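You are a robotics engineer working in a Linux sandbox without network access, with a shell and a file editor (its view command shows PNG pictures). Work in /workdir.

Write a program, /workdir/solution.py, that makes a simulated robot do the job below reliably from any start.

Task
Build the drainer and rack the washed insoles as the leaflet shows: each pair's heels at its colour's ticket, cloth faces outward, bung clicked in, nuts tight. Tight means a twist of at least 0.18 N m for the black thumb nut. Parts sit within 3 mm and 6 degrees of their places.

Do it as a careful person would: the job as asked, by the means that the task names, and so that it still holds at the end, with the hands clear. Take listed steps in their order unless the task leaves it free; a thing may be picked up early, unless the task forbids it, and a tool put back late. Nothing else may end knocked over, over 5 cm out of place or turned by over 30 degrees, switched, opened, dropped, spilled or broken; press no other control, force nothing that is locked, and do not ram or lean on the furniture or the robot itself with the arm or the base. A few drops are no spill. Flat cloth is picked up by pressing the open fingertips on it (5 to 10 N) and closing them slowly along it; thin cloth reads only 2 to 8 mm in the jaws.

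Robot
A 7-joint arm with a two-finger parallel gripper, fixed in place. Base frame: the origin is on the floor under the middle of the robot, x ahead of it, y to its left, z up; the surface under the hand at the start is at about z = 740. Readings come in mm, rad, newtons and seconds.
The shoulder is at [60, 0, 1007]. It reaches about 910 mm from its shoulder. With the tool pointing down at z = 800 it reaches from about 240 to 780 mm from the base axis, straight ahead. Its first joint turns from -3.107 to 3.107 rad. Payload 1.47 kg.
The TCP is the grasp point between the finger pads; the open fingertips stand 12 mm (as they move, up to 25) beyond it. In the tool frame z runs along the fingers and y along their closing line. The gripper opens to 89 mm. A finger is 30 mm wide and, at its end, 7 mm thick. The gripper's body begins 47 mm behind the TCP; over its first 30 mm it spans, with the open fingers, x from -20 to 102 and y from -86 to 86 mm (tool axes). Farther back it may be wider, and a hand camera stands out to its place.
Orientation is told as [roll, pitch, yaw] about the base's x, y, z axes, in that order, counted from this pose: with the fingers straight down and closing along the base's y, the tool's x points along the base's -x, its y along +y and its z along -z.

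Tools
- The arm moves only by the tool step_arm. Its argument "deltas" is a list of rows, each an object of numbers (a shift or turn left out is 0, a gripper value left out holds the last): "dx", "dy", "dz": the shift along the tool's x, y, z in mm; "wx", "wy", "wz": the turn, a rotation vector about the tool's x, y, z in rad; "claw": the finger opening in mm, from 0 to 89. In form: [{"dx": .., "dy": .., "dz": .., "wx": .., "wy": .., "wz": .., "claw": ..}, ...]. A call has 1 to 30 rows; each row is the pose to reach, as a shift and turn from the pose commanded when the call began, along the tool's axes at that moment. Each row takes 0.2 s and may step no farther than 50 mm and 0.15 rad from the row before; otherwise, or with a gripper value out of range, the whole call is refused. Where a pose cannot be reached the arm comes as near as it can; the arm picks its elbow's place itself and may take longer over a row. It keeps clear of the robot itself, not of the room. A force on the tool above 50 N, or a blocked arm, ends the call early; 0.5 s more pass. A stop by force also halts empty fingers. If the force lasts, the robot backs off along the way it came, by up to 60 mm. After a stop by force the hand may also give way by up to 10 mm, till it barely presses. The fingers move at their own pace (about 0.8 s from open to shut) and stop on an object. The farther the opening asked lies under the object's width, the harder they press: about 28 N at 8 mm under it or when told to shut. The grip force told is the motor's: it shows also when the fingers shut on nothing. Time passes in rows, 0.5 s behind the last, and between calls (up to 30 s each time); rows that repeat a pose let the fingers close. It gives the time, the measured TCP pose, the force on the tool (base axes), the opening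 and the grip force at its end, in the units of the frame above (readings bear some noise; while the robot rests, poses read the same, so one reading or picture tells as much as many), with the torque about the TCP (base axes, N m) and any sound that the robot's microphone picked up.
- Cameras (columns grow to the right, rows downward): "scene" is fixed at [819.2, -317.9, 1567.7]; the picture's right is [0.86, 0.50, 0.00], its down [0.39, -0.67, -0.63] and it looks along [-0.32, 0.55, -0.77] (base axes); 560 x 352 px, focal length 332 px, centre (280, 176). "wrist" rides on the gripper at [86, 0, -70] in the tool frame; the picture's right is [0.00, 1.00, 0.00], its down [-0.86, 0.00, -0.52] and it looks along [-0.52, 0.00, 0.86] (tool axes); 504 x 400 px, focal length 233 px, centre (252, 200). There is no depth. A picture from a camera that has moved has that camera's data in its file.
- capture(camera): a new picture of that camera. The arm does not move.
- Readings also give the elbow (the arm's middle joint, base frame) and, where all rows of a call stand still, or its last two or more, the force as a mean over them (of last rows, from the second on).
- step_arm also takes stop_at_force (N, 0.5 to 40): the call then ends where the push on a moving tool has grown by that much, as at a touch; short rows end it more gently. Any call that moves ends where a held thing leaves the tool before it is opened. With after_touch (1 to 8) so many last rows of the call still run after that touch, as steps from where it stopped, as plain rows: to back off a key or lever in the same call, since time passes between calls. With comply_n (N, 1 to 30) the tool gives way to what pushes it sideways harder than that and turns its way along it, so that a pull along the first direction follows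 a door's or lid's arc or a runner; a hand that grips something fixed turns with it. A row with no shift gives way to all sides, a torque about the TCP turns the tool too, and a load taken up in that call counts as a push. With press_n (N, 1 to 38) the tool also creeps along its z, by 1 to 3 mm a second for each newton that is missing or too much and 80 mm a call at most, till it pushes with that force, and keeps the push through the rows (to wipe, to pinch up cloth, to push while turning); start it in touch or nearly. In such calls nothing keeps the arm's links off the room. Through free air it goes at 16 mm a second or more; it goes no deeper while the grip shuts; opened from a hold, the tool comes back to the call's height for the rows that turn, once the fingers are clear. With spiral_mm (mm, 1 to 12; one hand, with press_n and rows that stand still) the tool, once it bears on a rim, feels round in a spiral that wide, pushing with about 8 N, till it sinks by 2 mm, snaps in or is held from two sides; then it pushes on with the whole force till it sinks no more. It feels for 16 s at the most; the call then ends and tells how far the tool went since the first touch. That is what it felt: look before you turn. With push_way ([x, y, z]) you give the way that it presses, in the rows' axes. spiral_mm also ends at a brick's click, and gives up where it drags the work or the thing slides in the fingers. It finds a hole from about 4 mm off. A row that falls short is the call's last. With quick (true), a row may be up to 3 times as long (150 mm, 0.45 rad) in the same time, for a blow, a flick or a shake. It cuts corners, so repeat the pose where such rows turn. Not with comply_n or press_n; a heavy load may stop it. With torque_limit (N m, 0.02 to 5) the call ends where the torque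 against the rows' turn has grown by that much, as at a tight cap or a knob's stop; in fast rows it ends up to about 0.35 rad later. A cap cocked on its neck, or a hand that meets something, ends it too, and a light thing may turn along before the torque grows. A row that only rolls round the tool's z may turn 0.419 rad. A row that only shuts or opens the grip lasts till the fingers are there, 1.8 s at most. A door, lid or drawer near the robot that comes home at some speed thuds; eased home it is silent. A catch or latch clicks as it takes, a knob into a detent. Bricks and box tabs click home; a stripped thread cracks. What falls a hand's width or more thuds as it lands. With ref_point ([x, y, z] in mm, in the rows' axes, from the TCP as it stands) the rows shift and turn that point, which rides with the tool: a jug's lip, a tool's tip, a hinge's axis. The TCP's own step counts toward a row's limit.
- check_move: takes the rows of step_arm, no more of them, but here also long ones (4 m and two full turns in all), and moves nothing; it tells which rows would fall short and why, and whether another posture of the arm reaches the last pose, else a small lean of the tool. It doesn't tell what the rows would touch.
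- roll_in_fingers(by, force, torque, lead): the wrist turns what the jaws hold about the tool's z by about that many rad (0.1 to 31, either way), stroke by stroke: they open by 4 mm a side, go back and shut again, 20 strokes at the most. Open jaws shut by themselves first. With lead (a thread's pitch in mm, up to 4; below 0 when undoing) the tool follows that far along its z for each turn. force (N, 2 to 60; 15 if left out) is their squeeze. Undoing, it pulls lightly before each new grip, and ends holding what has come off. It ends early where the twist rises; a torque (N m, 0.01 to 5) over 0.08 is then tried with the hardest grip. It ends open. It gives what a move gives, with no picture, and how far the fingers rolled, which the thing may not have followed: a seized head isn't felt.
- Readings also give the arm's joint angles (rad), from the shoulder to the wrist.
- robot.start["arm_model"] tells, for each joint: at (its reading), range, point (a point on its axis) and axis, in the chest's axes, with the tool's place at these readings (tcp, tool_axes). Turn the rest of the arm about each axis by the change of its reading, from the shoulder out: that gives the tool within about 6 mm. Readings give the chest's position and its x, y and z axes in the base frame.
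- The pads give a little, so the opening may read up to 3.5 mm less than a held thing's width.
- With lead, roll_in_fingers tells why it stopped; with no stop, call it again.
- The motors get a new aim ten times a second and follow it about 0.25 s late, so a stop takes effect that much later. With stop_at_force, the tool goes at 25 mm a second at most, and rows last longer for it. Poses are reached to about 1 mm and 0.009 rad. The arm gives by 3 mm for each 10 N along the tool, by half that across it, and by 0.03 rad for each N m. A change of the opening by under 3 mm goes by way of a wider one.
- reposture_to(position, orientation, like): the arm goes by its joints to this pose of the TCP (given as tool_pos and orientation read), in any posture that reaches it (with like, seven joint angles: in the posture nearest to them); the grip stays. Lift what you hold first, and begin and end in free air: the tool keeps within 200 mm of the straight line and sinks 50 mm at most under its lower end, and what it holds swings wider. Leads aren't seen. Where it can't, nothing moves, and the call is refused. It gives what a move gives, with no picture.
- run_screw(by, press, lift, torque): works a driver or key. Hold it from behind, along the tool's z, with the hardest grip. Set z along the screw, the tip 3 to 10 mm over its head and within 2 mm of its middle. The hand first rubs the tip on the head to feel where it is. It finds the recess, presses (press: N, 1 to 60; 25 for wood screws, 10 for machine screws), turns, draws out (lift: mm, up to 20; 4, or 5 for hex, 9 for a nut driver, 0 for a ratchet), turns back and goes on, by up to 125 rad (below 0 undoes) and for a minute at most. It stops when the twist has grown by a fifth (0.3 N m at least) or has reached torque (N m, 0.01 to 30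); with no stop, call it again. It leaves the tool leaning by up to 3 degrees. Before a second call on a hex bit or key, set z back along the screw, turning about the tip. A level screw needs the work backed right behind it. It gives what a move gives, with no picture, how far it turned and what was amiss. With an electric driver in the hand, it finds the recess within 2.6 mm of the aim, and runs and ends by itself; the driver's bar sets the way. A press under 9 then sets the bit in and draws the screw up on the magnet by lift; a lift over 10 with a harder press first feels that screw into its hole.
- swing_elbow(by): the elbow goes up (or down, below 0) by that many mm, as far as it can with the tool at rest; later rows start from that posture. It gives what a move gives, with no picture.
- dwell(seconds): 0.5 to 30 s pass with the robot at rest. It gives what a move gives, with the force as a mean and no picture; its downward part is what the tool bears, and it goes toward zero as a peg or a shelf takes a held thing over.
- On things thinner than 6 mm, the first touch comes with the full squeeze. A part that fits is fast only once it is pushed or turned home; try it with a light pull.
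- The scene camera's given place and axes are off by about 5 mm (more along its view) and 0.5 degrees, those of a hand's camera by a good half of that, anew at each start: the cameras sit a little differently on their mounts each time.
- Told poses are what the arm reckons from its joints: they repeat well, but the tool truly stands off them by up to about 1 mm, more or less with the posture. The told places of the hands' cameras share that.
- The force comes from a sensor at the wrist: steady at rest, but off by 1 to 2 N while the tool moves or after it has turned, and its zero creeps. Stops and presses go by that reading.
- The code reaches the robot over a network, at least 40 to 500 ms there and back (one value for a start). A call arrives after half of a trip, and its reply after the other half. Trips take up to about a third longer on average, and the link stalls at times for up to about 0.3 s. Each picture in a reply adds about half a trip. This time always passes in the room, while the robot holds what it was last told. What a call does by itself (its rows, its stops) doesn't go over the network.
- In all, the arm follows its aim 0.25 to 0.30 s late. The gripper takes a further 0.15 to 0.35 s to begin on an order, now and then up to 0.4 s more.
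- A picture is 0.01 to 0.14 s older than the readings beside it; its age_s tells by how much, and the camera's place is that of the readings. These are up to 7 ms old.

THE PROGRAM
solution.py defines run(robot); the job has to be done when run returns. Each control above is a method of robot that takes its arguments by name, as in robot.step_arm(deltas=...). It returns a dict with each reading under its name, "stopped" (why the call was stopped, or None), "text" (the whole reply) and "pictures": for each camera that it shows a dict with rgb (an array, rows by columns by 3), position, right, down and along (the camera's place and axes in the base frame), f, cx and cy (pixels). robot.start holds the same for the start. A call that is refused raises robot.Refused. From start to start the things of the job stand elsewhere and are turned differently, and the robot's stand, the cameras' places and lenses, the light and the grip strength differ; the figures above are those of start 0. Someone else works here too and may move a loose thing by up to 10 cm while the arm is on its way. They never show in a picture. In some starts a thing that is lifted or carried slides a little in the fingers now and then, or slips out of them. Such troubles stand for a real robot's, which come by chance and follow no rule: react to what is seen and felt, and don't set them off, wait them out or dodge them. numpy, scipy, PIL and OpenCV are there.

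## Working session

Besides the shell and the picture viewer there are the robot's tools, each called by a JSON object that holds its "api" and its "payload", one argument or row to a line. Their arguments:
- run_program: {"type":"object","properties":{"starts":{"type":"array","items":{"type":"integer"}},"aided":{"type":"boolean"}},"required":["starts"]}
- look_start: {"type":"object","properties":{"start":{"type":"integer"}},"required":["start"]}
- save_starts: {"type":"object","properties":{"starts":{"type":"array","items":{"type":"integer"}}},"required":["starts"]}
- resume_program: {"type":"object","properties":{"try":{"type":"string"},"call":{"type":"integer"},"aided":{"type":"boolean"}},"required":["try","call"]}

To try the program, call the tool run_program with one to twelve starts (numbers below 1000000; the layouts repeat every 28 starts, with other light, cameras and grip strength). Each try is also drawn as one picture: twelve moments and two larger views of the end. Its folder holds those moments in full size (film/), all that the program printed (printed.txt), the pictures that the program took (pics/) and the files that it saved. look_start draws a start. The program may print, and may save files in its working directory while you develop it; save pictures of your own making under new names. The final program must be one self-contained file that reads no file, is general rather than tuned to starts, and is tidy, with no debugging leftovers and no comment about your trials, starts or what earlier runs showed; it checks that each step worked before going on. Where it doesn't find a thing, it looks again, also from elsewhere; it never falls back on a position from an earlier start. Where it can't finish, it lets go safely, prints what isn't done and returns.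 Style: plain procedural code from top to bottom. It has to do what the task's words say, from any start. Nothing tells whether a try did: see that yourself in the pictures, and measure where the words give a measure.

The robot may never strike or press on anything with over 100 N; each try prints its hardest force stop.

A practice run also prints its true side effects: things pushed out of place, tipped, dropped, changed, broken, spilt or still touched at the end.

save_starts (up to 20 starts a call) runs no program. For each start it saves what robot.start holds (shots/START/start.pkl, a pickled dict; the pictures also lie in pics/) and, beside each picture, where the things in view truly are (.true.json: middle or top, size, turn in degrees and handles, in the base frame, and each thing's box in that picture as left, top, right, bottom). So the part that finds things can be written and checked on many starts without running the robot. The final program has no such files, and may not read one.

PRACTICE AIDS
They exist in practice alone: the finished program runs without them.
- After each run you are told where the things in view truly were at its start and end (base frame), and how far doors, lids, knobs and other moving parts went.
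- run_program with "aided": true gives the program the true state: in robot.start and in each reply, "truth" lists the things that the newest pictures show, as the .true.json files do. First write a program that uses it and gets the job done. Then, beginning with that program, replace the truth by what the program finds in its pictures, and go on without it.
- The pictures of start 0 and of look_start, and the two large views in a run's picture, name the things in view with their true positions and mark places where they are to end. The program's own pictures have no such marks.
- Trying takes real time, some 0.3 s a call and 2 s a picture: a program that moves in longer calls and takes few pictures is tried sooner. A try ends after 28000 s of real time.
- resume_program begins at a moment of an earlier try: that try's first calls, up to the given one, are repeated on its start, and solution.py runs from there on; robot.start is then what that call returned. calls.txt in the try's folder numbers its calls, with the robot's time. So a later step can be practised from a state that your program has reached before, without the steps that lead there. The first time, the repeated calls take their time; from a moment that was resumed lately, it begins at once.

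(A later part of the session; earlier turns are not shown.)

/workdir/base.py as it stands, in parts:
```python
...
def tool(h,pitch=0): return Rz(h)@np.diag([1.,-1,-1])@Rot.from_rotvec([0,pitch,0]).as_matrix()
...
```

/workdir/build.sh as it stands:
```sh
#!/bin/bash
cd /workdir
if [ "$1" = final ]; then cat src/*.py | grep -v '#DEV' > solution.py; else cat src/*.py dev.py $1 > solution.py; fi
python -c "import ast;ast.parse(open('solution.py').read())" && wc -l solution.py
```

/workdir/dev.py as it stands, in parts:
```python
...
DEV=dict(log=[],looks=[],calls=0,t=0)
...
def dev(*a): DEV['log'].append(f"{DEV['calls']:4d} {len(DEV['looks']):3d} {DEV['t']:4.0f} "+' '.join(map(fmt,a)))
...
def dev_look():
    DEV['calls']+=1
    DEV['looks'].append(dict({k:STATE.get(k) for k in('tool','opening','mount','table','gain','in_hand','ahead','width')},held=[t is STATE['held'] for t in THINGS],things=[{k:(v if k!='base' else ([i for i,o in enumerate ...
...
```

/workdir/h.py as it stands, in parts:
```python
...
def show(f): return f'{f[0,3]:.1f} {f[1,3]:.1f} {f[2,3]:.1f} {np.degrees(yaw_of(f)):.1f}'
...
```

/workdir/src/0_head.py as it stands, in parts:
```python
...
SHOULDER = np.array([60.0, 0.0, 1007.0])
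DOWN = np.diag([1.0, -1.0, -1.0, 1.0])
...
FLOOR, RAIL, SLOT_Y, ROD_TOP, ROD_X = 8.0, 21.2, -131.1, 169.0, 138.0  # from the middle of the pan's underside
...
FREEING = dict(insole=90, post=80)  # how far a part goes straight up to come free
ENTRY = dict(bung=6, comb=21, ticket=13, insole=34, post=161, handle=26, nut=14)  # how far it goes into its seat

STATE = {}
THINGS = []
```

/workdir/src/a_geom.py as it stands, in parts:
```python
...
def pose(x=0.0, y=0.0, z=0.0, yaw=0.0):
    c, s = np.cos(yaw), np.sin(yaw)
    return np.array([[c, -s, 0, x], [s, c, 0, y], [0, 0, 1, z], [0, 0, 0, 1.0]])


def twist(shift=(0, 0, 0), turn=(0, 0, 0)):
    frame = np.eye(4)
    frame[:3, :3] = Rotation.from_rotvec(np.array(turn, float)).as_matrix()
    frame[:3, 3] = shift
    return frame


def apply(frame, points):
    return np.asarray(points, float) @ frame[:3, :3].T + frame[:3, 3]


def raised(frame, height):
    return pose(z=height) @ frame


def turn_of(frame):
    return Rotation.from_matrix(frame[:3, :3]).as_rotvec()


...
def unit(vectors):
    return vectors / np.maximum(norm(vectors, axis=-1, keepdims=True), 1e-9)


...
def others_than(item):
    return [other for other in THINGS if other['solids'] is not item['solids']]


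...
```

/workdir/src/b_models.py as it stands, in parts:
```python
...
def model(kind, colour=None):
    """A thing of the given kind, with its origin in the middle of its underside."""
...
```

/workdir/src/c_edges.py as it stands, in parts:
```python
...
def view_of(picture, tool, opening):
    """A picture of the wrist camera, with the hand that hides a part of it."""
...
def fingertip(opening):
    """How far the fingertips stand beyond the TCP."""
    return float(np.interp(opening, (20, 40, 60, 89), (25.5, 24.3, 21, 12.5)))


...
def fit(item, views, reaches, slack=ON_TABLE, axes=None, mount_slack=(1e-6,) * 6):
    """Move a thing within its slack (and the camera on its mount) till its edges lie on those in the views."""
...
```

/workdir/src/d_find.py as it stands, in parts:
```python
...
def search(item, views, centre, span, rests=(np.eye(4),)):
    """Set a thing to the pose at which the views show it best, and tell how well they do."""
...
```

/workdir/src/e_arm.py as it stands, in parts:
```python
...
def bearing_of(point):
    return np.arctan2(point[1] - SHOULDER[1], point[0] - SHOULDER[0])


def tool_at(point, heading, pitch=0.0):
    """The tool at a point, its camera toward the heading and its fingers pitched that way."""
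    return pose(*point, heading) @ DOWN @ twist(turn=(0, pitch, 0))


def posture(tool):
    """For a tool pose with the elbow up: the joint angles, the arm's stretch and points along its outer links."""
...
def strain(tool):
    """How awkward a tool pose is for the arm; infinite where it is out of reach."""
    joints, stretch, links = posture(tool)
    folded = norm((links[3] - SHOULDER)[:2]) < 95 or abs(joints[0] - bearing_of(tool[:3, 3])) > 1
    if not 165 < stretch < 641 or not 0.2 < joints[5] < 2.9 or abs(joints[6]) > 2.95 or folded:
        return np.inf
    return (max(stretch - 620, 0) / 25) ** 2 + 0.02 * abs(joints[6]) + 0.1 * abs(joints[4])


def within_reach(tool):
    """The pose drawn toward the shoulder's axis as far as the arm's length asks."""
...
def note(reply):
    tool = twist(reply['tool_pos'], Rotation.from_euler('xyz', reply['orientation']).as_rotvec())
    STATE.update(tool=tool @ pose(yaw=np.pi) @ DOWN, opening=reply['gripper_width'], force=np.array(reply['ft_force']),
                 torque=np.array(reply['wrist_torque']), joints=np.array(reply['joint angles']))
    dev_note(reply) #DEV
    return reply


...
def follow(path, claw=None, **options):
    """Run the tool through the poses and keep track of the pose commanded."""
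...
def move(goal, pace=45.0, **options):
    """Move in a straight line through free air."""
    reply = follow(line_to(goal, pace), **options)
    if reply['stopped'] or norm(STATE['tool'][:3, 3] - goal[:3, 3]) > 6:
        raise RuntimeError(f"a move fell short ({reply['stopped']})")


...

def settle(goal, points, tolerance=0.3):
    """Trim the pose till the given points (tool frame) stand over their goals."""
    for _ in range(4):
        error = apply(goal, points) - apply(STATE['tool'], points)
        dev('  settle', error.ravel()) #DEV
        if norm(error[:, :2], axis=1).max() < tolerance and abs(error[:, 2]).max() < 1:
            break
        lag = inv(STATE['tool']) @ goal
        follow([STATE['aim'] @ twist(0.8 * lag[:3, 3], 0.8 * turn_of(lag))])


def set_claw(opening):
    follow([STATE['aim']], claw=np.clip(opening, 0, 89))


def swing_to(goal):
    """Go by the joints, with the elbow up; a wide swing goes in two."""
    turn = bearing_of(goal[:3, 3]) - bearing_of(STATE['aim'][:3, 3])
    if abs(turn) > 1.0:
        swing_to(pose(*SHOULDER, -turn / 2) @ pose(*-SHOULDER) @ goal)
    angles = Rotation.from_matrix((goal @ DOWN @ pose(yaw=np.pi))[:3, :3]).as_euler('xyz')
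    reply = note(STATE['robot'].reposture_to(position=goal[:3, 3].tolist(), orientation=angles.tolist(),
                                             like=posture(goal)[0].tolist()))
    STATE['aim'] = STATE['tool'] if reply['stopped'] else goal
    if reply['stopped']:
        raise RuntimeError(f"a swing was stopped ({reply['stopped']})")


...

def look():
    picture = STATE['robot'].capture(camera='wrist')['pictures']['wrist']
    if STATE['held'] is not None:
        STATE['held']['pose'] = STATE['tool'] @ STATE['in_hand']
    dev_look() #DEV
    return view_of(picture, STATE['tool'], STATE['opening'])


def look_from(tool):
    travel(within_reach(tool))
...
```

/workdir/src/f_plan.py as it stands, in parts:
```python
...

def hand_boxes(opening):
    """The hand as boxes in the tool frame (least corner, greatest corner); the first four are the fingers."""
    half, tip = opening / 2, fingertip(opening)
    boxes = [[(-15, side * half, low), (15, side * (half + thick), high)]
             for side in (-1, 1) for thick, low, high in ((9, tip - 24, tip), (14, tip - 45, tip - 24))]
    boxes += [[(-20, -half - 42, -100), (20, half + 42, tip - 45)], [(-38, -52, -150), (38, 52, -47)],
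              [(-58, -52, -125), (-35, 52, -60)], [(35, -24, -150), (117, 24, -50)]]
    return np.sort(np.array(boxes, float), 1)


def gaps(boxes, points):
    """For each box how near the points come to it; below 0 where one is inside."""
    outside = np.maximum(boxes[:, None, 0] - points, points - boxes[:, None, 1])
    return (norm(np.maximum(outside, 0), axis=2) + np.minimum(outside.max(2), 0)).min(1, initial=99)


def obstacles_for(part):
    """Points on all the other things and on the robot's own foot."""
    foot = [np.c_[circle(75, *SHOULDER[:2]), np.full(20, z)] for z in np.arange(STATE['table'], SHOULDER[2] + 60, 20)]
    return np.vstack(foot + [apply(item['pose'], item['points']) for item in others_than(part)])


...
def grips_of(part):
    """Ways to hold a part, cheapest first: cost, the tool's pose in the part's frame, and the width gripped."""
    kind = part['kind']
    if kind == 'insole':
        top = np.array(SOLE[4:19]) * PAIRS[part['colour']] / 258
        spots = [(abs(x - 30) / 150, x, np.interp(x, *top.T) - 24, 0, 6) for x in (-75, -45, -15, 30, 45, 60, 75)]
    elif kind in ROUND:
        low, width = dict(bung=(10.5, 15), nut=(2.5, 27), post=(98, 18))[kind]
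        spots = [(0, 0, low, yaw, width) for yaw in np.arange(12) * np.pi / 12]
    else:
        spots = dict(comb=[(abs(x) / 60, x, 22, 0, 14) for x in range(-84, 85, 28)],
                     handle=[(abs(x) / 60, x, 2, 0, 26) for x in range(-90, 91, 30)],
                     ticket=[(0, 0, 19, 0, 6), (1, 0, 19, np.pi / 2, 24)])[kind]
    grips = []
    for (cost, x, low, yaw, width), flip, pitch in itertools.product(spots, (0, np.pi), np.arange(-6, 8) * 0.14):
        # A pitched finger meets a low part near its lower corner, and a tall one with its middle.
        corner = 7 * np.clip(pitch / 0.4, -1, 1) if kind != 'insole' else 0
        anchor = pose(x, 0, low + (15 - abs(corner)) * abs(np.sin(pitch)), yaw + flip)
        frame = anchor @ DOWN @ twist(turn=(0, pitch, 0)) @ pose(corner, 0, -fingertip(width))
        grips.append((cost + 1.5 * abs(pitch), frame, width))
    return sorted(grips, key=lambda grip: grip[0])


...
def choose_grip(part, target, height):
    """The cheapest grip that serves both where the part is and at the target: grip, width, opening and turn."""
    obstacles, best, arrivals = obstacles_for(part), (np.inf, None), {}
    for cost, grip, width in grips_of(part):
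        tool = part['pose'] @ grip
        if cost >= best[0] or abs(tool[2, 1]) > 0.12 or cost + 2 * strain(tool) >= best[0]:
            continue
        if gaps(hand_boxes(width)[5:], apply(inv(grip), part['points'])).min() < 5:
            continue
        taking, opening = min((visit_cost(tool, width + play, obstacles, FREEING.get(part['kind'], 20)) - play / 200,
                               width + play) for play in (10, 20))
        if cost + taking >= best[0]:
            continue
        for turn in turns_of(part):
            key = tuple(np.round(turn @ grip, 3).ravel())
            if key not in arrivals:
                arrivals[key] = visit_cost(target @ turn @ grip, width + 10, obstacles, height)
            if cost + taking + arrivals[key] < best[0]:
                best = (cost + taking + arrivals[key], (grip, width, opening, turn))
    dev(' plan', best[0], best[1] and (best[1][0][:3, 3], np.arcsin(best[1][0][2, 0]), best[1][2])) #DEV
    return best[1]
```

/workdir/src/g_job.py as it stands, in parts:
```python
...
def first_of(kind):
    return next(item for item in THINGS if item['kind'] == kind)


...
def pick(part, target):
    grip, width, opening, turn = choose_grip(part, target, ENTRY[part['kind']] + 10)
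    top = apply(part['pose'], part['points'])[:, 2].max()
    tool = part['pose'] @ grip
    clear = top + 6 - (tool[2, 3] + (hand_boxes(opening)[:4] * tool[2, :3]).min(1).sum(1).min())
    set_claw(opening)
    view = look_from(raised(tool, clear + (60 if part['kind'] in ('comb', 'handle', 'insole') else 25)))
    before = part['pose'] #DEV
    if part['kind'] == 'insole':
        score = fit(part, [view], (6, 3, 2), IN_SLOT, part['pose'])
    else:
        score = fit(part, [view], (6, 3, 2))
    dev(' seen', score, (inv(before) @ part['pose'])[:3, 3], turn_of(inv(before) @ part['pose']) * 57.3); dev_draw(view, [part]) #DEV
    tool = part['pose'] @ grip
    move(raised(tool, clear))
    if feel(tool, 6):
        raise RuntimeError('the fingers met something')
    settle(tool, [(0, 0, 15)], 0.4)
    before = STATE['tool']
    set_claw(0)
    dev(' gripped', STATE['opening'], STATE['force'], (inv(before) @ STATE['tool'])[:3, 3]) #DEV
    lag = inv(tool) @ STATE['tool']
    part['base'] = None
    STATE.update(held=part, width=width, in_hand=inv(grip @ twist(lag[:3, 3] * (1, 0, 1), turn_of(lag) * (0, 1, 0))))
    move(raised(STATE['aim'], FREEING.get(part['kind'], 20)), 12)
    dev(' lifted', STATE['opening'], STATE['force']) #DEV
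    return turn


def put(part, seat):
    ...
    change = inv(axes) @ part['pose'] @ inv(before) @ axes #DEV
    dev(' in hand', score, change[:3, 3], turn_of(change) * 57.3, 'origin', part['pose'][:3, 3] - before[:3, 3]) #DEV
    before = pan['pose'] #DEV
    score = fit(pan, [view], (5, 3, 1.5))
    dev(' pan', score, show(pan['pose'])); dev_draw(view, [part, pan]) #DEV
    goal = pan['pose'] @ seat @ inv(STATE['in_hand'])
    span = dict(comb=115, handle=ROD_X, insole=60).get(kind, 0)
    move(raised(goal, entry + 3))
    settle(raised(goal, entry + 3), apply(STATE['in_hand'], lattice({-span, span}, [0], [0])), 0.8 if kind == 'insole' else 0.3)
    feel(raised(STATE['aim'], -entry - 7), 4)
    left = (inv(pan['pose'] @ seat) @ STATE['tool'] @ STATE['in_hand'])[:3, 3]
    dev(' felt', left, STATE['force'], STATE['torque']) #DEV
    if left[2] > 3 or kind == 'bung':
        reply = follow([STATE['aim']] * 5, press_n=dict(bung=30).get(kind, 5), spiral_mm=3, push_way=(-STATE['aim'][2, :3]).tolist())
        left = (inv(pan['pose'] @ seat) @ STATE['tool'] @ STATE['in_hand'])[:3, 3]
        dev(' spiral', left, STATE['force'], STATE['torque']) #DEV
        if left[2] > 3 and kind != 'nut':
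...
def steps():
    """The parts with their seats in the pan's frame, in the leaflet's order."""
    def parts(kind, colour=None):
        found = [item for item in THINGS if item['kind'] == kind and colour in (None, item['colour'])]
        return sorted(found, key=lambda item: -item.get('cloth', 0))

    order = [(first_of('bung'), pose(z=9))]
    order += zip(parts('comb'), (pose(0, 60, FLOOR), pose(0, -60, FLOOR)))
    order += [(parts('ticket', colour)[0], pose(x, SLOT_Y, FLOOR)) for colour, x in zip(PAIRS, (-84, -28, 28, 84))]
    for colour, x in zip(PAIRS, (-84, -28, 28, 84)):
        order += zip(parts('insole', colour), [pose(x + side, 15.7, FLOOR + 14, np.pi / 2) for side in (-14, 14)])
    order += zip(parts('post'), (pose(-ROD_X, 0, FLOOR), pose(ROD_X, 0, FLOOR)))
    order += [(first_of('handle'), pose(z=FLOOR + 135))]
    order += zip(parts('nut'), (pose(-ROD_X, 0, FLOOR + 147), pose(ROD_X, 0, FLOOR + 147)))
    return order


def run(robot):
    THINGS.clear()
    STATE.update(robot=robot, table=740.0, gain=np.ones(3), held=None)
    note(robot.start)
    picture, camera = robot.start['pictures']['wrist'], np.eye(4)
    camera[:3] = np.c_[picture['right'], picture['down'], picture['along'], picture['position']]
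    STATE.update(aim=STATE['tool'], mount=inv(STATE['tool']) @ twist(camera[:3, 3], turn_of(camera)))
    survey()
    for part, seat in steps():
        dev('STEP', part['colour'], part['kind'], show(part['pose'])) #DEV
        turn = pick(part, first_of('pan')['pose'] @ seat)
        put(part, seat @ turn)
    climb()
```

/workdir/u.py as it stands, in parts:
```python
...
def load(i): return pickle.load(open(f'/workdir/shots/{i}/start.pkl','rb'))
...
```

```bash
cd /workdir && python - <<'E'
import re
def sub(f,a,b,n=1):
    s=open(f).read(); assert s.count(a)>=1,(f,a); open(f,'w').write(s.replace(a,b) if n==0 else s.replace(a,b,n))
def subdef(f,name,new):
    s=open(f).read(); m=re.search(r'^def '+name+r'\(.*?(?=^def |^# ---|\Z)',s,re.S|re.M); assert m,name
    open(f,'w').write(s[:m.start()]+(new.strip('\n')+'\n\n\n' if new else '')+s[m.end():])
open('ed.py','w').write('''import re
def sub(f,a,b,n=1):
    f='/workdir/'+f;s=open(f).read(); assert s.count(a)>=1,(f,a); open(f,'w').write(s.replace(a,b) if n==0 else s.replace(a,b,n))
def subdef(name,new):
    import glob
    for f in glob.glob('/workdir/src/*.py'):
        s=open(f).read(); m=re.search(r'^def '+name+r'\\(.*?(?=^def |^# ---|\\Z)',s,re.S|re.M)
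        if m: open(f,'w').write(s[:m.start()]+(new.strip('\\n')+'\\n\\n\\n' if new else '')+s[m.end():]);return
    assert 0,name
def rep(a,b):
    import glob
    hits=[f for f in glob.glob('/workdir/src/*.py') if a in open(f).read()]
    assert len(hits)==1 and open(hits[0]).read().count(a)==1,(a,hits)
    s=open(hits[0]).read();open(hits[0],'w').write(s.replace(a,b))
''')
E
python - <<'E'
from ed import *
rep('165 < stretch','140 < stretch')
rep("ticket=13,","ticket=11,")
rep("pose(x, SLOT_Y, FLOOR))","pose(x, SLOT_Y, FLOOR + 2))")
rep("post=(98, 18)","post=(104, 18)")
rep("hand_boxes(width)[5:]","hand_boxes(width)[6:]")
subdef('hand_boxes','''
def hand_boxes(opening):
    """The hand as boxes in the tool frame (least and greatest corner): four for the fingers, two for their links."""
    half, tip = opening / 2, fingertip(opening)
    boxes = [[(-wide, side * half, low), (wide, side * (half + thick), high)] for wide, thick, low, high in
             ((15, 9, tip - 24, tip), (15, 14, tip - 45, tip - 24), (20, 42, -100, tip - 45)) for side in (-1, 1)]
    boxes += [[(-38, -52, -150), (38, 52, -47)], [(-58, -52, -125), (-35, 52, -60)], [(35, -24, -150), (117, 24, -50)]]
    return np.sort(np.array(boxes, float), 1)
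''')
subdef('swing_to','''
def tool_of(joints):
    """The tool's pose at the given joint angles."""
    arm, frame = STATE['arm'], pose(z=SHOULDER[2])
    for angle, at, point, axis in zip(joints, arm['at'], np.array(arm['point']), np.array(arm['axis'])):
        frame = frame @ twist(point, unit(axis) * (angle - at)) @ pose(*-point)
    return frame @ twist(arm['tcp'], turn_of(np.array(arm['tool_axes']).T))


def clearance(tool, obstacles):
    """How near the hand and what it holds come to the obstacles."""
    near, held = gaps(hand_boxes(STATE['opening']), apply(inv(tool), obstacles)).min(), STATE['held']
    if held is None:
        return near
    bounds = np.array([[held['points'].min(0), held['points'].max(0)]])
    return min(near, gaps(bounds, apply(inv(tool @ STATE['in_hand']), obstacles))[0])


def swing_to(goal, splits=3):
    """Go by the joints, with the elbow up; a swing that is refused or would pass near something goes in two."""
    robot, joints, obstacles = STATE['robot'], posture(goal)[0], obstacles_for(STATE['held'])
    between = [tool_of(angles) for angles in np.linspace(STATE['joints'], joints, 17)]
    room = [clearance(frame, obstacles) for frame in between]
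    if not splits or min(room) > min(28, room[0] - 5, room[-1] - 5):
        angles = Rotation.from_matrix((goal @ DOWN @ pose(yaw=np.pi))[:3, :3]).as_euler('xyz')
        try:
            reply = note(robot.reposture_to(position=goal[:3, 3].tolist(), orientation=angles.tolist(),
                                            like=joints.tolist()))
            STATE['aim'] = STATE['tool'] if reply['stopped'] else goal
            if reply['stopped']:
                raise RuntimeError(f"a swing was stopped ({reply['stopped']})")
            return
        except robot.Refused:
            dev('  refused', splits, STATE['joints'], joints) #DEV
            if not splits:
                move(goal)
                return
    dev('  split', min(room)) #DEV
    level = (between[0][2, 3] + between[-1][2, 3]) / 2
    swing_to(within_reach(raised(between[8], max(level - between[8][2, 3], 0) + 12 * splits)), splits - 1)
    swing_to(goal, splits - 1)
''')
rep("other['solids'] is not item['solids']]","item is None or other['solids'] is not item['solids']]")
subdef('look','''
def look():
    note(STATE['robot'].dwell(seconds=0.5))
    picture = STATE['robot'].capture(camera='wrist')['pictures']['wrist']
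    if STATE['held'] is not None:
        STATE['held']['pose'] = STATE['tool'] @ STATE['in_hand']
    dev_look() #DEV
    return view_of(picture, STATE['tool'], STATE['opening'])
''')
rep("def settle(goal, points, tolerance=0.3):","def settle(goal, points, tolerance=0.5):")
rep("0.8 if kind == 'insole' else 0.3)","0.8 if kind == 'insole' else 0.5)")
rep("settle(tool, [(0, 0, 15)], 0.4)","settle(tool, [(0, 0, 15)], 0.6)")
rep("STATE.update(robot=robot, table","STATE.update(robot=robot, arm=robot.start['arm_model'], table")
E
cat > mkres.py <<'E'
"""mkres.py RUN LOOK NDONE : writes res.py that restores the state of that look and skips NDONE steps"""
import sys,pickle,base64
run,n,done=sys.argv[1],int(sys.argv[2]),int(sys.argv[3])
l=pickle.load(open(f'runs/{run}/looks.pkl','rb'))[n-1]
st=pickle.load(open('shots/0/start.pkl','rb'))
pic={k:v for k,v in st['pictures']['wrist'].items() if k!='rgb'}
open('res.py','w').write(f'''
import base64
_L,_ARM,_PIC=pickle.loads(base64.b64decode({base64.b64encode(pickle.dumps((l,st['arm_model'],pic)))!r}))
def survey():
    THINGS[:]=[dict(model(t['kind'],t['colour']),**t) for t in _L['things']]
    for t in THINGS: t['base']=None if t['base'] is None else THINGS[t['base']]
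    STATE.update({{k:_L[k] for k in('mount','table','gain','in_hand','ahead','width')}})
_steps=steps
def steps():
    s=_steps()
    for p,seat in s[:{done}]: p.update(pose=first_of('pan')['pose']@seat,base=first_of('pan'))
    return s[{done}:]
_run2=run
def run(robot):
    robot.start.update(robot.dwell(seconds=0.5));robot.start.update(arm_model=_ARM,pictures=dict(wrist=_PIC))
    _run2(robot)
''')
E
python mkres.py 010_start2 64 15 && ./build.sh res.py; sed -n 352,362p runs/010_start2/calls.txt
```

```text
1060 solution.py
352 589.0 s capture
353 590.4 s step_arm
354 593.7 s step_arm
355 595.2 s step_arm
356 596.5 s step_arm
357 597.7 s step_arm
358 598.1 s capture
359 606.4 s step_arm
360 607.9 s step_arm
361 610.8 s reposture_to
362 612.0 s step_arm
```

{"api": "resume_program", "payload": {
  "try": "010_start2",
  "call": 358,
  "aided": true
}}

```text
start 2: the program ran to its end; ended at 1042 s after 135 calls; force stops 0; side effects: none; picture: runs/012_start2/film.png
truly, at the start (base frame, mm): drainer pan middle [264.0, 413.0, 824.0], turned -45.0 degrees; slotted comb middle [434.0, 303.0, 764.0], turned 51.0 degrees; slotted comb middle [496.0, 242.0, 764.0], turned 58.0 degrees; washed grey insole middle [76.0, 661.0, 792.0], turned -29.0 degrees; washed grey insole middle [3.0, 702.0, 792.0], turned -29.0 degrees; grey ticket middle [409.0, 92.0, 764.0], turned -47.0 degrees; washed blue insole middle [125.0, 633.0, 791.0], turned -29.0 degrees; washed blue insole middle [-46.0, 729.0, 791.0], turned -29.0 degrees; blue ticket middle [349.0, 156.0, 764.0], turned -47.0 degrees; washed orange insole middle [27.0, 688.0, 789.0], turned -29.0 degrees; washed orange insole middle [101.0, 647.0, 789.0], turned -29.0 degrees; orange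 ticket middle [439.0, 60.0, 764.0], turned -47.0 degrees; washed purple insole middle [-21.0, 715.0, 788.0], turned -29.0 degrees; washed purple insole middle [52.0, 674.0, 788.0], turned -29.0 degrees; purple ticket middle [379.0, 124.0, 764.0], turned -47.0 degrees; carrying handle middle [609.0, 436.0, 746.0], turned -41.0 degrees
truly, at the end (base frame, mm): drainer pan middle [264.0, 413.0, 824.0], turned -45.0 degrees; slotted comb middle [306.0, 456.0, 772.0], turned 135.0 degrees; slotted comb middle [221.0, 370.0, 772.0], turned 135.0 degrees; washed grey insole middle [205.0, 494.0, 806.0], turned -45.0 degrees; washed grey insole middle [225.0, 473.0, 806.0], turned -45.0 degrees; grey ticket middle [111.0, 379.0, 770.0], turned -45.0 degrees; washed blue insole middle [244.0, 454.0, 805.0], turned -45.0 degrees; washed blue insole middle [263.0, 433.0, 805.0], turned -45.0 degrees; blue ticket middle [151.0, 339.0, 770.0], turned -45.0 degrees; washed orange insole middle [284.0, 415.0, 803.0], turned -45.0 degrees; washed orange insole middle [305.0, 394.0, 803.0], turned -45.0 degrees; orange ticket middle [190.0, 300.0, 770.0], turned -45.0 degrees; washed purple insole middle [324.0, 375.0, 802.0], turned -45.0 degrees; washed purple insole middle [343.0, 354.0, 802.0], turned -45.0 degrees; purple ticket middle [229.0, 261.0, 770.0], turned -45.0 degrees; carrying handle middle [263.0, 412.0, 889.0], turned 135.0 degrees
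```

```bash
cd /workdir; grep -v 'None | mean force: [^/]*$' runs/012_start2/log.txt | sed 's/joints allow a turn about the tool.s z of: [^/]*//' | grep -v 'None | *$' | grep -v 'None | mean force: [^/]*/ *$'| cut -c1-420
```

```text
   1   0  600 STEP black post 641.4 206.0 749.9 41.12
   1   0  600  plan 0.24 ([ 0. 0. 129.5] 0.00 38)
   7   1  611  seen 0.81 [ 1.39 0.03 -0. ] [-0. 0. -0.]
   9   1  615   settle [-0.19 0.11 -0.49]
  10   1  617  gripped 17.20 [-0.1 -0.2 0.1] [-0.22 0. 0.2 ]
  11   1  620  lifted 17.20 [-0.2 -0.4 -0.6]
  16   2  628  in hand 0.67 [-1.37 -0. 1.43] [ 0.01 0.25 -0. ] origin [-0.24 -0.81 -1.43]
  16   2  628  pan 0.72 263.4 412.6 739.9 -45.24
  17   2  630   settle [-0.32 -0.02 0.5 ]
  19   2  640     > stopped in row 12: TOUCH | 
  19   2  640  felt [ 0.42 -0.01 -0.4 ] [0. 0.4 0.1] [ 0. -0.03 0.01]
  24   3  646  pan after 0.67 263.5 412.6 739.9 -45.31
  24   3  646  placed 0.80 [-0.8 0.37 -2.83] [-0.04 -0.28 0. ]
  24   3  646 STEP black post 686.6 245.5 749.9 41.12
  24   3  646  plan 0.37 ([ 0. 0. 129.5] 0.00 38)
  30   4  656  seen 0.80 [ 1.81 0.2 -0. ] [-0. 0. 0.]
  32   4  660   settle [ 0. -0.57 0.31]
  33   4  662  gripped 17.20 [0. 0.1 0.1] [-0.09 0.4 -0.1 ]
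  34   4  664  lifted 17.20 [-0.1 -0.1 -0.6]
  39   5  671  in hand 0.77 [-2.03 -0.05 2.04] [ 0.09 0.44 -0. ] origin [-0.96 -0.63 -2.04]
  39   5  671  pan 0.79 263.2 412.5 739.9 -45.23
  40   5  673   settle [ 0.25 -0.06 0.8 ]
  42   5  683     > stopped in row 12: TOUCH | 
  42   5  683  felt [ 0.6 0.09 -0.2 ] [0.1 0. 0.2] [ 0.05 -0.06 0. ]
  47   6  689  pan after 0.74 263.6 412.8 739.9 -45.30
  47   6  689  placed 0.76 [-1.53 0.46 -2.46] [-0.14 0.08 0. ]
  47   6  689 STEP teal handle 609.0 436.1 739.9 138.72
  47   6  689  plan 0.41 ([ 0. 0. 27.14] 0.00 36)
  53   7  699  seen 0.68 [-1.5 -0.18 -0. ] [-0. 0. 0.02]
  55   7  702   settle [-0.25 -0.36 -0.65]
  56   7  705  gripped 26.00 [-0.4 -0.4 1.6] [ 0.15 -0.13 -0.1 ]
  57   7  706  lifted 26.00 [-0.1 0.1 -1.1]
  62   8  715  in hand 0.71 [-0. 0.06 1.63] [-0. -0.15 0.01] origin [ 0.07 0.02 -1.63]
  62   8  715  pan 0.74 263.5 412.5 739.9 -45.22
  63   8  717   settle [-0.43 -0.34 0.14 0.41 0.49 -0.14]
  64   8  718   settle [ 0.17 0.41 0.37 -0.75 -0.5 -0.18]
  65   8  720   settle [-0.67 -0.41 -1.33 0.17 0.43 0.32]
  66   8  721   settle [ 0.69 0.46 0.44 -0.63 -0.84 0.16]
  68   8  725     > stopped in row 9: TOUCH | 
  68   8  725  felt [-1.06 -0.04 0.1 ] [-0.6 0.7 0.1] [0.06 0.06 0.03]
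  73   9  731  pan after 0.70 263.6 412.9 739.9 -45.21
  73   9  731  placed 0.80 [ 1.68 -0.51 -2.11] [0.3 0.14 0.15]
  73   9  731 STEP black nut 565.6 152.5 739.9 133.07
  73   9  731  plan -0.02 ([ 0. 0. 27.58] 0.00 37)
  78  10  740  seen 0.78 [-0.1 0.26 -0. ] [-0. 0. -0.]
  80  10  744   settle [ 0.05 -0.16 -0.51]
  81  10  745  gripped 26.40 [-0.2 0. 0. ] [-0.1 -0.02 0. ]
  82  10  747  lifted 26.40 [ 0. 0. -0.3]
  87  11  754  in hand 0.66 [-1.16 0.03 1.28] [-0. 0.06 0. ] origin [ 0.6 -0.98 -1.28]
  87  11  754  pan 0.65 263.7 413.0 739.9 -45.25
  88  11  755   settle [-0.14 -0.05 -1. ]
  89  11  756   settle [-0.04 0.35 0.4 ]
  90  11  758     > stopped in row 5: TOUCH | 
  90  11  758  felt [ 0.21 -0.38 7.1 ] [ 0. -0.4 0.4] [ 0.05 -0.03 0. ]
  91  11  768     > stopped in row 5: it sank and bears again, or is held from two sides; the commanded pose is now the measured one | the tool went since the first touch: [0.2, 0.0, -0.3]
  91  11  768  spiral [ 0.27 -0.43 6.7 ] [-0.4 0.9 -0.1] [-0.08 -0.01 -0.02]
  92  11  809     > None | fingers rolled: 12.008 / strokes: 5
  92  11  809  roll [ 0.38 -0.41 5. ] [ 0.3 0. -0.4] [0.01 0.05 0. ]
  95  12  863     > None | fingers rolled: 12.008 / strokes: 5
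  95  12  863  roll [ 0.66 -0.55 3.21] [ 1. 0. -0.2] [ 0.02 0.16 -0.01]
  98  13  916     > None | fingers rolled: 12.008 / strokes: 5
  98  13  916  roll [ 1.04 -0.92 1.02] [ 0.4 -0.1 -0.6] [ 0.02 0.08 -0.01]
 101  14  976     > the twist at the wrist rose to the torque asked for | fingers rolled: 5.096 / strokes: 8
 101  14  976  roll [ 0.41 -1.1 1.03] [ 0.2 -0.5 -0.4] [0.08 0.04 0. ]
 108  16  983  pan after 0.65 263.5 412.8 739.9 -45.10
 108  16  983  placed 0.59 [ 0. -0.23 -0.3 ] [-0.13 1.26 -0. ]
 108  16  983 STEP black nut 719.3 180.7 739.9 133.07
 108  16  983  plan -0.02 ([ 0. 0. 27.58] 0.00 47)
 113  17  993  seen 0.01 [ 1.3 1.03 -0. ] [-0. -0. -0.]
 115  17  997   settle [-0.08 -0.63 -0.91]
 116  17  998   settle [-0.18 0.57 -0.21]
 117  17  999   settle [-0.08 -0.33 -0.11]
 118  17 1001  gripped 0.00 [-0.1 0. 0. ] [-0.05 -0.08 -0. ]
 119  17 1002  lifted 0.00 [ 0. -0.1 0. ]
 124  18 1010  in hand 0.00 [ 0. -0. 0.] [-0. 0. 0.] origin [-0. 0. 0.]
 124  18 1010  pan 0.64 263.3 413.1 739.9 -45.14
 125  18 1012   settle [-0.23 -0.4 -0.3 ]
 126  18 1014     > stopped in row 4: TOUCH | 
 126  18 1014  felt [-0.33 0.32 10.9 ] [-0.3 -0.3 0.4] [-0.02 -0.01 0. ]
 127  18 1032     > None | the tool went since the first touch: [0.4, 2.5, 0.0]
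 127  18 1032  spiral [-2.7 1.34 10.7 ] [-2.5 0.4 5.2] [-0.11 0.09 -0.02]
 128  18 1034     > the jaws are shut, and hold nothing | fingers rolled: 0.0 / strokes: 0
 128  18 1034  roll [-1.76 1.27 10.8 ] [-0.5 0.1 0.6] [-0.01 -0.04 -0.01]
 135  20 1042  pan after 0.71 263.5 413.5 739.9 -45.16
 135  20 1042  placed 0.31 [-0.68 -0.66 -5.15] [-0.56 -0.22 -0. ]
 135  20 1042 END cpu 7.99
```

View /workdir/runs/012_start2/film.png

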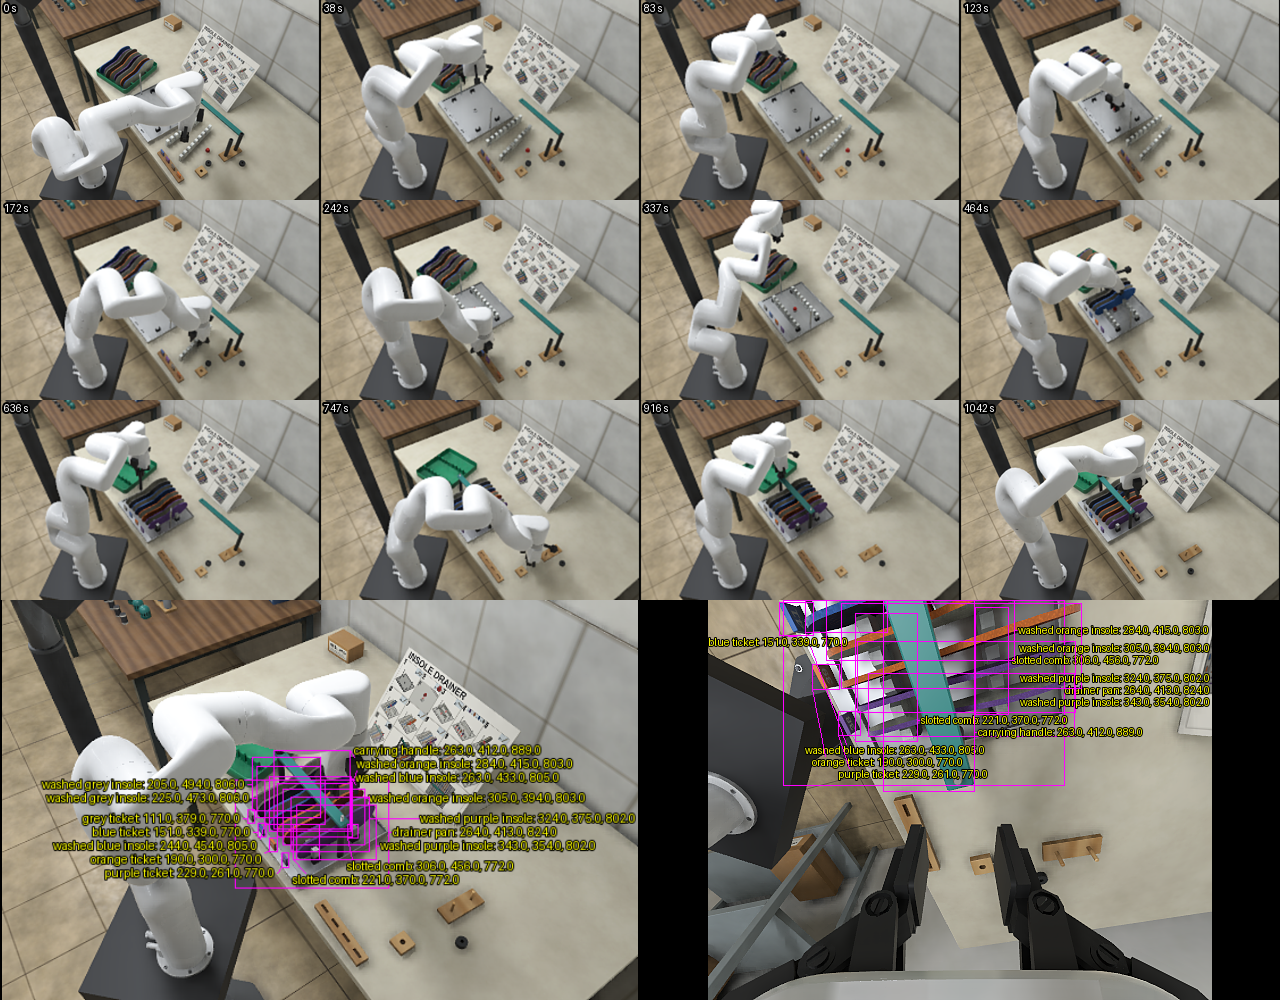

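```bash
cd /workdir && grep -n "roll_in" runs/012_start2/calls.txt; python mkres.py 012_start2 13 18 && cat res.py > x2.py && cat >> x2.py <<'E'
def steps():
    r=STATE['robot'];pan=first_of('pan')['pose'];c=apply(pan,(-ROD_X,0,0))
    def about(a): return pose(*c,a)@pose(*-c)
    def tq(): return STATE['torque'][2]+np.cross(STATE['tool'][:3,3]-c,STATE['force'])[2]
    b=bearing_of(c);g=tool_at((c[0],c[1],STATE['tool'][2,3]),b+0.8)
    for k in range(4):
        set_claw(37);move(g);set_claw(0);o=[]
        dev('grip',STATE['opening'],STATE['force'],tq())
        for i in range(1,17):
            rep=follow([about(-.1*i)@g]*2);o.append((tq(),norm(STATE['force'][:2]),rep['grasp_force']))
        dev(np.array(o).T)
        v=look();fit(first_of('pan'),[v],(5,3,2));dev('pan',show(first_of('pan')['pose']))
    set_claw(37)
    return []
E
./build.sh x2.py
cat > G <<'E'
#!/bin/bash
sed 's/joints allow a turn about the tool.s z of: [^/]*\/*//; s/mean force: [^/]*\/*//' /workdir/runs/$1/log.txt | grep -v 'None | *$' | grep -v 'TOUCH | *$' | grep -v settle | cut -c1-${2:-300}
E
chmod +x G
```

```text
450:450 809.3 s roll_in_fingers
453:453 863.2 s roll_in_fingers
456:456 915.7 s roll_in_fingers
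459:459 975.5 s roll_in_fingers
486:486 1033.8 s roll_in_fingers
1074 solution.py
```

{"api": "resume_program", "payload": {
  "try": "012_start2",
  "call": 458,
  "aided": true
}}

```text
start 2: the program ran to its end; ended at 1039 s after 87 calls; force stops 0; side effects: none; picture: runs/013_start2/film.png
truly, at the start (base frame, mm): drainer pan middle [264.0, 413.0, 824.0], turned -45.0 degrees; slotted comb middle [434.0, 303.0, 764.0], turned 51.0 degrees; slotted comb middle [496.0, 242.0, 764.0], turned 58.0 degrees; washed grey insole middle [76.0, 661.0, 792.0], turned -29.0 degrees; washed grey insole middle [3.0, 702.0, 792.0], turned -29.0 degrees; grey ticket middle [409.0, 92.0, 764.0], turned -47.0 degrees; washed blue insole middle [125.0, 633.0, 791.0], turned -29.0 degrees; washed blue insole middle [-46.0, 729.0, 791.0], turned -29.0 degrees; blue ticket middle [349.0, 156.0, 764.0], turned -47.0 degrees; washed orange insole middle [27.0, 688.0, 789.0], turned -29.0 degrees; washed orange insole middle [101.0, 647.0, 789.0], turned -29.0 degrees; orange ticket middle [439.0, 60.0, 764.0], turned -47.0 degrees; washed purple insole middle [-21.0, 715.0, 788.0], turned -29.0 degrees; washed purple insole middle [52.0, 674.0, 788.0], turned -29.0 degrees; purple ticket middle [379.0, 124.0, 764.0], turned -47.0 degrees; carrying handle middle [609.0, 436.0, 746.0], turned -41.0 degrees
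truly, at the end (base frame, mm): drainer pan middle [264.0, 413.0, 824.0], turned -45.0 degrees; slotted comb middle [306.0, 456.0, 772.0], turned 135.0 degrees; slotted comb middle [221.0, 370.0, 772.0], turned 135.0 degrees; washed grey insole middle [205.0, 494.0, 806.0], turned -45.0 degrees; washed grey insole middle [225.0, 473.0, 806.0], turned -45.0 degrees; grey ticket middle [111.0, 379.0, 770.0], turned -45.0 degrees; washed blue insole middle [244.0, 454.0, 805.0], turned -45.0 degrees; washed blue insole middle [263.0, 433.0, 805.0], turned -45.0 degrees; blue ticket middle [151.0, 339.0, 770.0], turned -45.0 degrees; washed orange insole middle [284.0, 415.0, 803.0], turned -45.0 degrees; washed orange insole middle [305.0, 394.0, 803.0], turned -45.0 degrees; orange ticket middle [190.0, 300.0, 770.0], turned -45.0 degrees; washed purple insole middle [324.0, 375.0, 802.0], turned -45.0 degrees; washed purple insole middle [343.0, 354.0, 802.0], turned -45.0 degrees; purple ticket middle [229.0, 261.0, 770.0], turned -45.0 degrees; carrying handle middle [263.0, 411.0, 889.0], turned 135.0 degrees
```

```bash
cd /workdir; ./G 013_start2 500
```

```text
   4   0  925 grip 26.40 [-1.8 -0.6 -0.2] -0.27
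  20   0  946 [[-0.22 0.3 0.02 -0.28 -0.14 -0.46 -0.16 -0.03 -0.93 -0.18 -0.93 -0.76 -0.08 0.04 0.03 -0.1 ] [ 3.23 2.95 2.82 3.04 2.59 3.26 2.06 2.91 3.24 2.68 2.91 2.75 2.78 3.22 1.14 0.51] [28.1 27.9 28.6 27.7 27.8 27.9 28.1 27.6 27.8 27.6 28. 27.6 28. 27.5 27.8 27.8 ]]
  22   1  947 pan 263.2 412.6 739.9 -45.10
  25   1  954 grip 26.00 [-2.3 -1. 0. ] 0.74
  41   1  975 [[ 1. 1.29 1.6 1.34 1.16 1.06 1.54 2.19 -0.36 1.08 0.31 0.36 0.26 0.18 0.11 0.02] [ 3.04 3.02 3.36 3.82 2.61 3.36 3.01 2.73 3.61 1.75 0.45 0.32 0.63 1.2 0.1 1.58] [27.7 28.4 27.9 28.2 28.3 28.2 28. 28. 28.1 28.3 27.6 28. 28.3 28.1 28.1 28. ]]
  43   2  976 pan 263.4 412.6 739.9 -45.07
  46   2  984 grip 26.00 [-1. -1.2 -0.1] 0.45
  62   2 1005 [[ 0.27 1.21 -0.2 0.5 0.71 1.39 1.86 0.57 1.21 0.84 -0.18 1.08 1.26 0.97 -0.02 1.02] [ 4.92 2.75 3.18 3.08 2.48 2.62 2.72 2.4 3.52 1.97 0.98 1.04 1.53 1.03 0.54 1. ] [27.9 27.7 27.7 27.9 27.8 27.8 27.8 27.8 28. 28.4 28.1 28. 27.4 28. 27.7 28.1 ]]
  64   3 1006 pan 262.9 412.8 739.9 -45.14
  67   3 1013 grip 26.00 [-1.3 -3.4 1.2] 3.65
  83   3 1034 [[ 1.57 0.21 0.67 0.45 -0.12 0.81 0.62 0.38 -0.36 0.18 0.62 1.14 1.31 0.8 0.72 1.62] [ 1.17 0.5 0.57 0.58 0.51 0.81 0.92 1.03 0.58 0.2 0.61 0.94 1.06 0.72 0.85 1.36] [28.2 28.2 27.4 27.6 28.2 28.1 27.2 28.2 27.9 28. 27.2 28.3 27.3 27.8 27.7 28.3 ]]
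  85   4 1036 pan 263.1 413.0 739.9 -45.09
  87   4 1039 END cpu 1.40
```

```bash
cd /workdir && sed -i "s/STATE\['force'\])\[2\]$/STATE['force'])[2]\/1000/; s/,rep\['grasp_force'\]))/,STATE['force'][2],STATE['opening']))/" x2.py && ./build.sh x2.py && grep -n "def tq\|o.append" x2.py
```

```text
1074 solution.py
20:    def tq(): return STATE['torque'][2]+np.cross(STATE['tool'][:3,3]-c,STATE['force'])[2]/1000
26:            rep=follow([about(-.1*i)@g]*2);o.append((tq(),norm(STATE['force'][:2]),STATE['force'][2],STATE['opening']))
```

{"api": "resume_program", "payload": {
  "try": "012_start2",
  "call": 458,
  "aided": true
}}

```text
start 2: the program ran to its end; ended at 1039 s after 87 calls; force stops 0; side effects: none; picture: runs/014_start2/film.png
truly, at the start (base frame, mm): drainer pan middle [264.0, 413.0, 824.0], turned -45.0 degrees; slotted comb middle [434.0, 303.0, 764.0], turned 51.0 degrees; slotted comb middle [496.0, 242.0, 764.0], turned 58.0 degrees; washed grey insole middle [76.0, 661.0, 792.0], turned -29.0 degrees; washed grey insole middle [3.0, 702.0, 792.0], turned -29.0 degrees; grey ticket middle [409.0, 92.0, 764.0], turned -47.0 degrees; washed blue insole middle [125.0, 633.0, 791.0], turned -29.0 degrees; washed blue insole middle [-46.0, 729.0, 791.0], turned -29.0 degrees; blue ticket middle [349.0, 156.0, 764.0], turned -47.0 degrees; washed orange insole middle [27.0, 688.0, 789.0], turned -29.0 degrees; washed orange insole middle [101.0, 647.0, 789.0], turned -29.0 degrees; orange ticket middle [439.0, 60.0, 764.0], turned -47.0 degrees; washed purple insole middle [-21.0, 715.0, 788.0], turned -29.0 degrees; washed purple insole middle [52.0, 674.0, 788.0], turned -29.0 degrees; purple ticket middle [379.0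, 124.0, 764.0], turned -47.0 degrees; carrying handle middle [609.0, 436.0, 746.0], turned -41.0 degrees
truly, at the end (base frame, mm): drainer pan middle [264.0, 413.0, 824.0], turned -45.0 degrees; slotted comb middle [306.0, 456.0, 772.0], turned 135.0 degrees; slotted comb middle [221.0, 370.0, 772.0], turned 135.0 degrees; washed grey insole middle [205.0, 494.0, 806.0], turned -45.0 degrees; washed grey insole middle [225.0, 473.0, 806.0], turned -45.0 degrees; grey ticket middle [111.0, 379.0, 770.0], turned -45.0 degrees; washed blue insole middle [244.0, 454.0, 805.0], turned -45.0 degrees; washed blue insole middle [263.0, 433.0, 805.0], turned -45.0 degrees; blue ticket middle [151.0, 339.0, 770.0], turned -45.0 degrees; washed orange insole middle [284.0, 415.0, 803.0], turned -45.0 degrees; washed orange insole middle [305.0, 394.0, 803.0], turned -45.0 degrees; orange ticket middle [190.0, 300.0, 770.0], turned -45.0 degrees; washed purple insole middle [324.0, 375.0, 802.0], turned -45.0 degrees; washed purple insole middle [343.0, 354.0, 802.0], turned -45.0 degrees; purple ticket middle [229.0, 261.0, 770.0], turned -45.0 degrees; carrying handle middle [263.0, 412.0, 889.0], turned 135.0 degrees
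```

```bash
cd /workdir; ./G 014_start2 500
```

```text
   4   0  925 grip 26.40 [-1.7 -1.4 -0.2] -0.01
  20   0  946 [[-0.02 -0.01 -0.01 0.02 0.03 0.02 -0.01 0. 0. -0.01 0.02 0. -0.01 0.02 0.02 0.04] [ 2.26 3.04 3. 3.29 3.11 3.07 2.69 3.18 3.47 2.78 3.67 3.13 2.88 0.94 0.94 0.72] [-0.3 -0.4 -0.4 -0.2 -0.3 -0.5 -0.4 -0.1 -0.4 0. 0.4 -0.3 -0.4 -0.4 -0.4 -0.8 ] [26.4 26.4 26.4 26.4 26.4 26.4 26.4 26.4 26.4 26.4 26.4 26.4 26. 26. 26. 26. ]]
  22   1  947 pan 263.1 412.6 739.9 -45.21
  25   1  954 grip 26.00 [-2. -3. 0.6] 0.03
  41   1  975 [[ 0.07 0.1 0.07 0.17 0.25 0.35 0.25 0.1 0.07 0.11 0.31 0.3 0.16 0.13 0.02 0.3 ] [ 4.75 3.96 3.35 3.35 2. 3.53 2.8 2.5 2.28 1.84 1.22 0.14 1.08 0.81 1. 0.67] [ 1.2 0.7 0.2 0.6 -0.3 -0.4 0.1 -0.3 -0.6 -0.3 -0.1 -0.6 -0.4 -0.9 -0.6 -0.6 ] [26. 26. 26. 26. 26.4 26.4 26.8 26.8 26.8 26. 26.4 26.8 26.8 26.8 26.4 26.4 ]]
  43   2  976 pan 263.2 412.9 739.9 -45.15
  46   2  984 grip 26.00 [-1.7 -1.3 -0.4] -0.00
  62   2 1004 [[ 0.31 0.23 0.15 0.1 0.14 0.37 0.14 0.12 0.07 0.01 0.3 0.28 0.18 0.04 0.05 0.08] [ 4.88 2.55 3.04 3. 2.78 2.92 2.4 3.38 3.7 3.28 2.55 2.19 1.14 0.92 0.51 1.2 ] [ 0.2 -0.7 -0.2 -0.4 -0.1 -0.4 -0.5 -0.3 -0.3 -0.3 -0.4 0.1 -0.6 -0.1 -0.6 -0.5 ] [26.4 26.8 26.8 26.8 26. 26.4 26.8 26.8 26.8 26.4 26.4 26.8 26.8 26.8 26.4 26. ]]
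  64   3 1006 pan 263.0 413.0 739.9 -45.15
  67   3 1012 grip 26.00 [-1.4 -2.3 -0.1] 0.08
  83   3 1033 [[ 0.35 0.2 0.16 0.09 0.08 0.32 0.29 0.22 0.11 0.03 0.26 0.32 0.11 0.08 -0.02 0.18] [ 3.08 3.39 5.19 2.88 3.12 3. 2.79 2.97 3.22 1.98 3.18 1.03 2.05 0.78 1.49 1.34] [ 0. -0.1 0.7 -0.6 -0.3 -0.4 -0.2 -0.3 -0.1 -0.3 -0.1 -0.1 0. -0.5 -0.4 -0.5 ] [26.4 26.8 26.8 26.8 26.4 26.4 26.8 26.8 26.8 26.4 26. 26.8 26.8 26.8 26.4 26. ]]
  85   4 1035 pan 263.1 413.1 739.9 -45.15
  87   4 1039 END cpu 0.97
```

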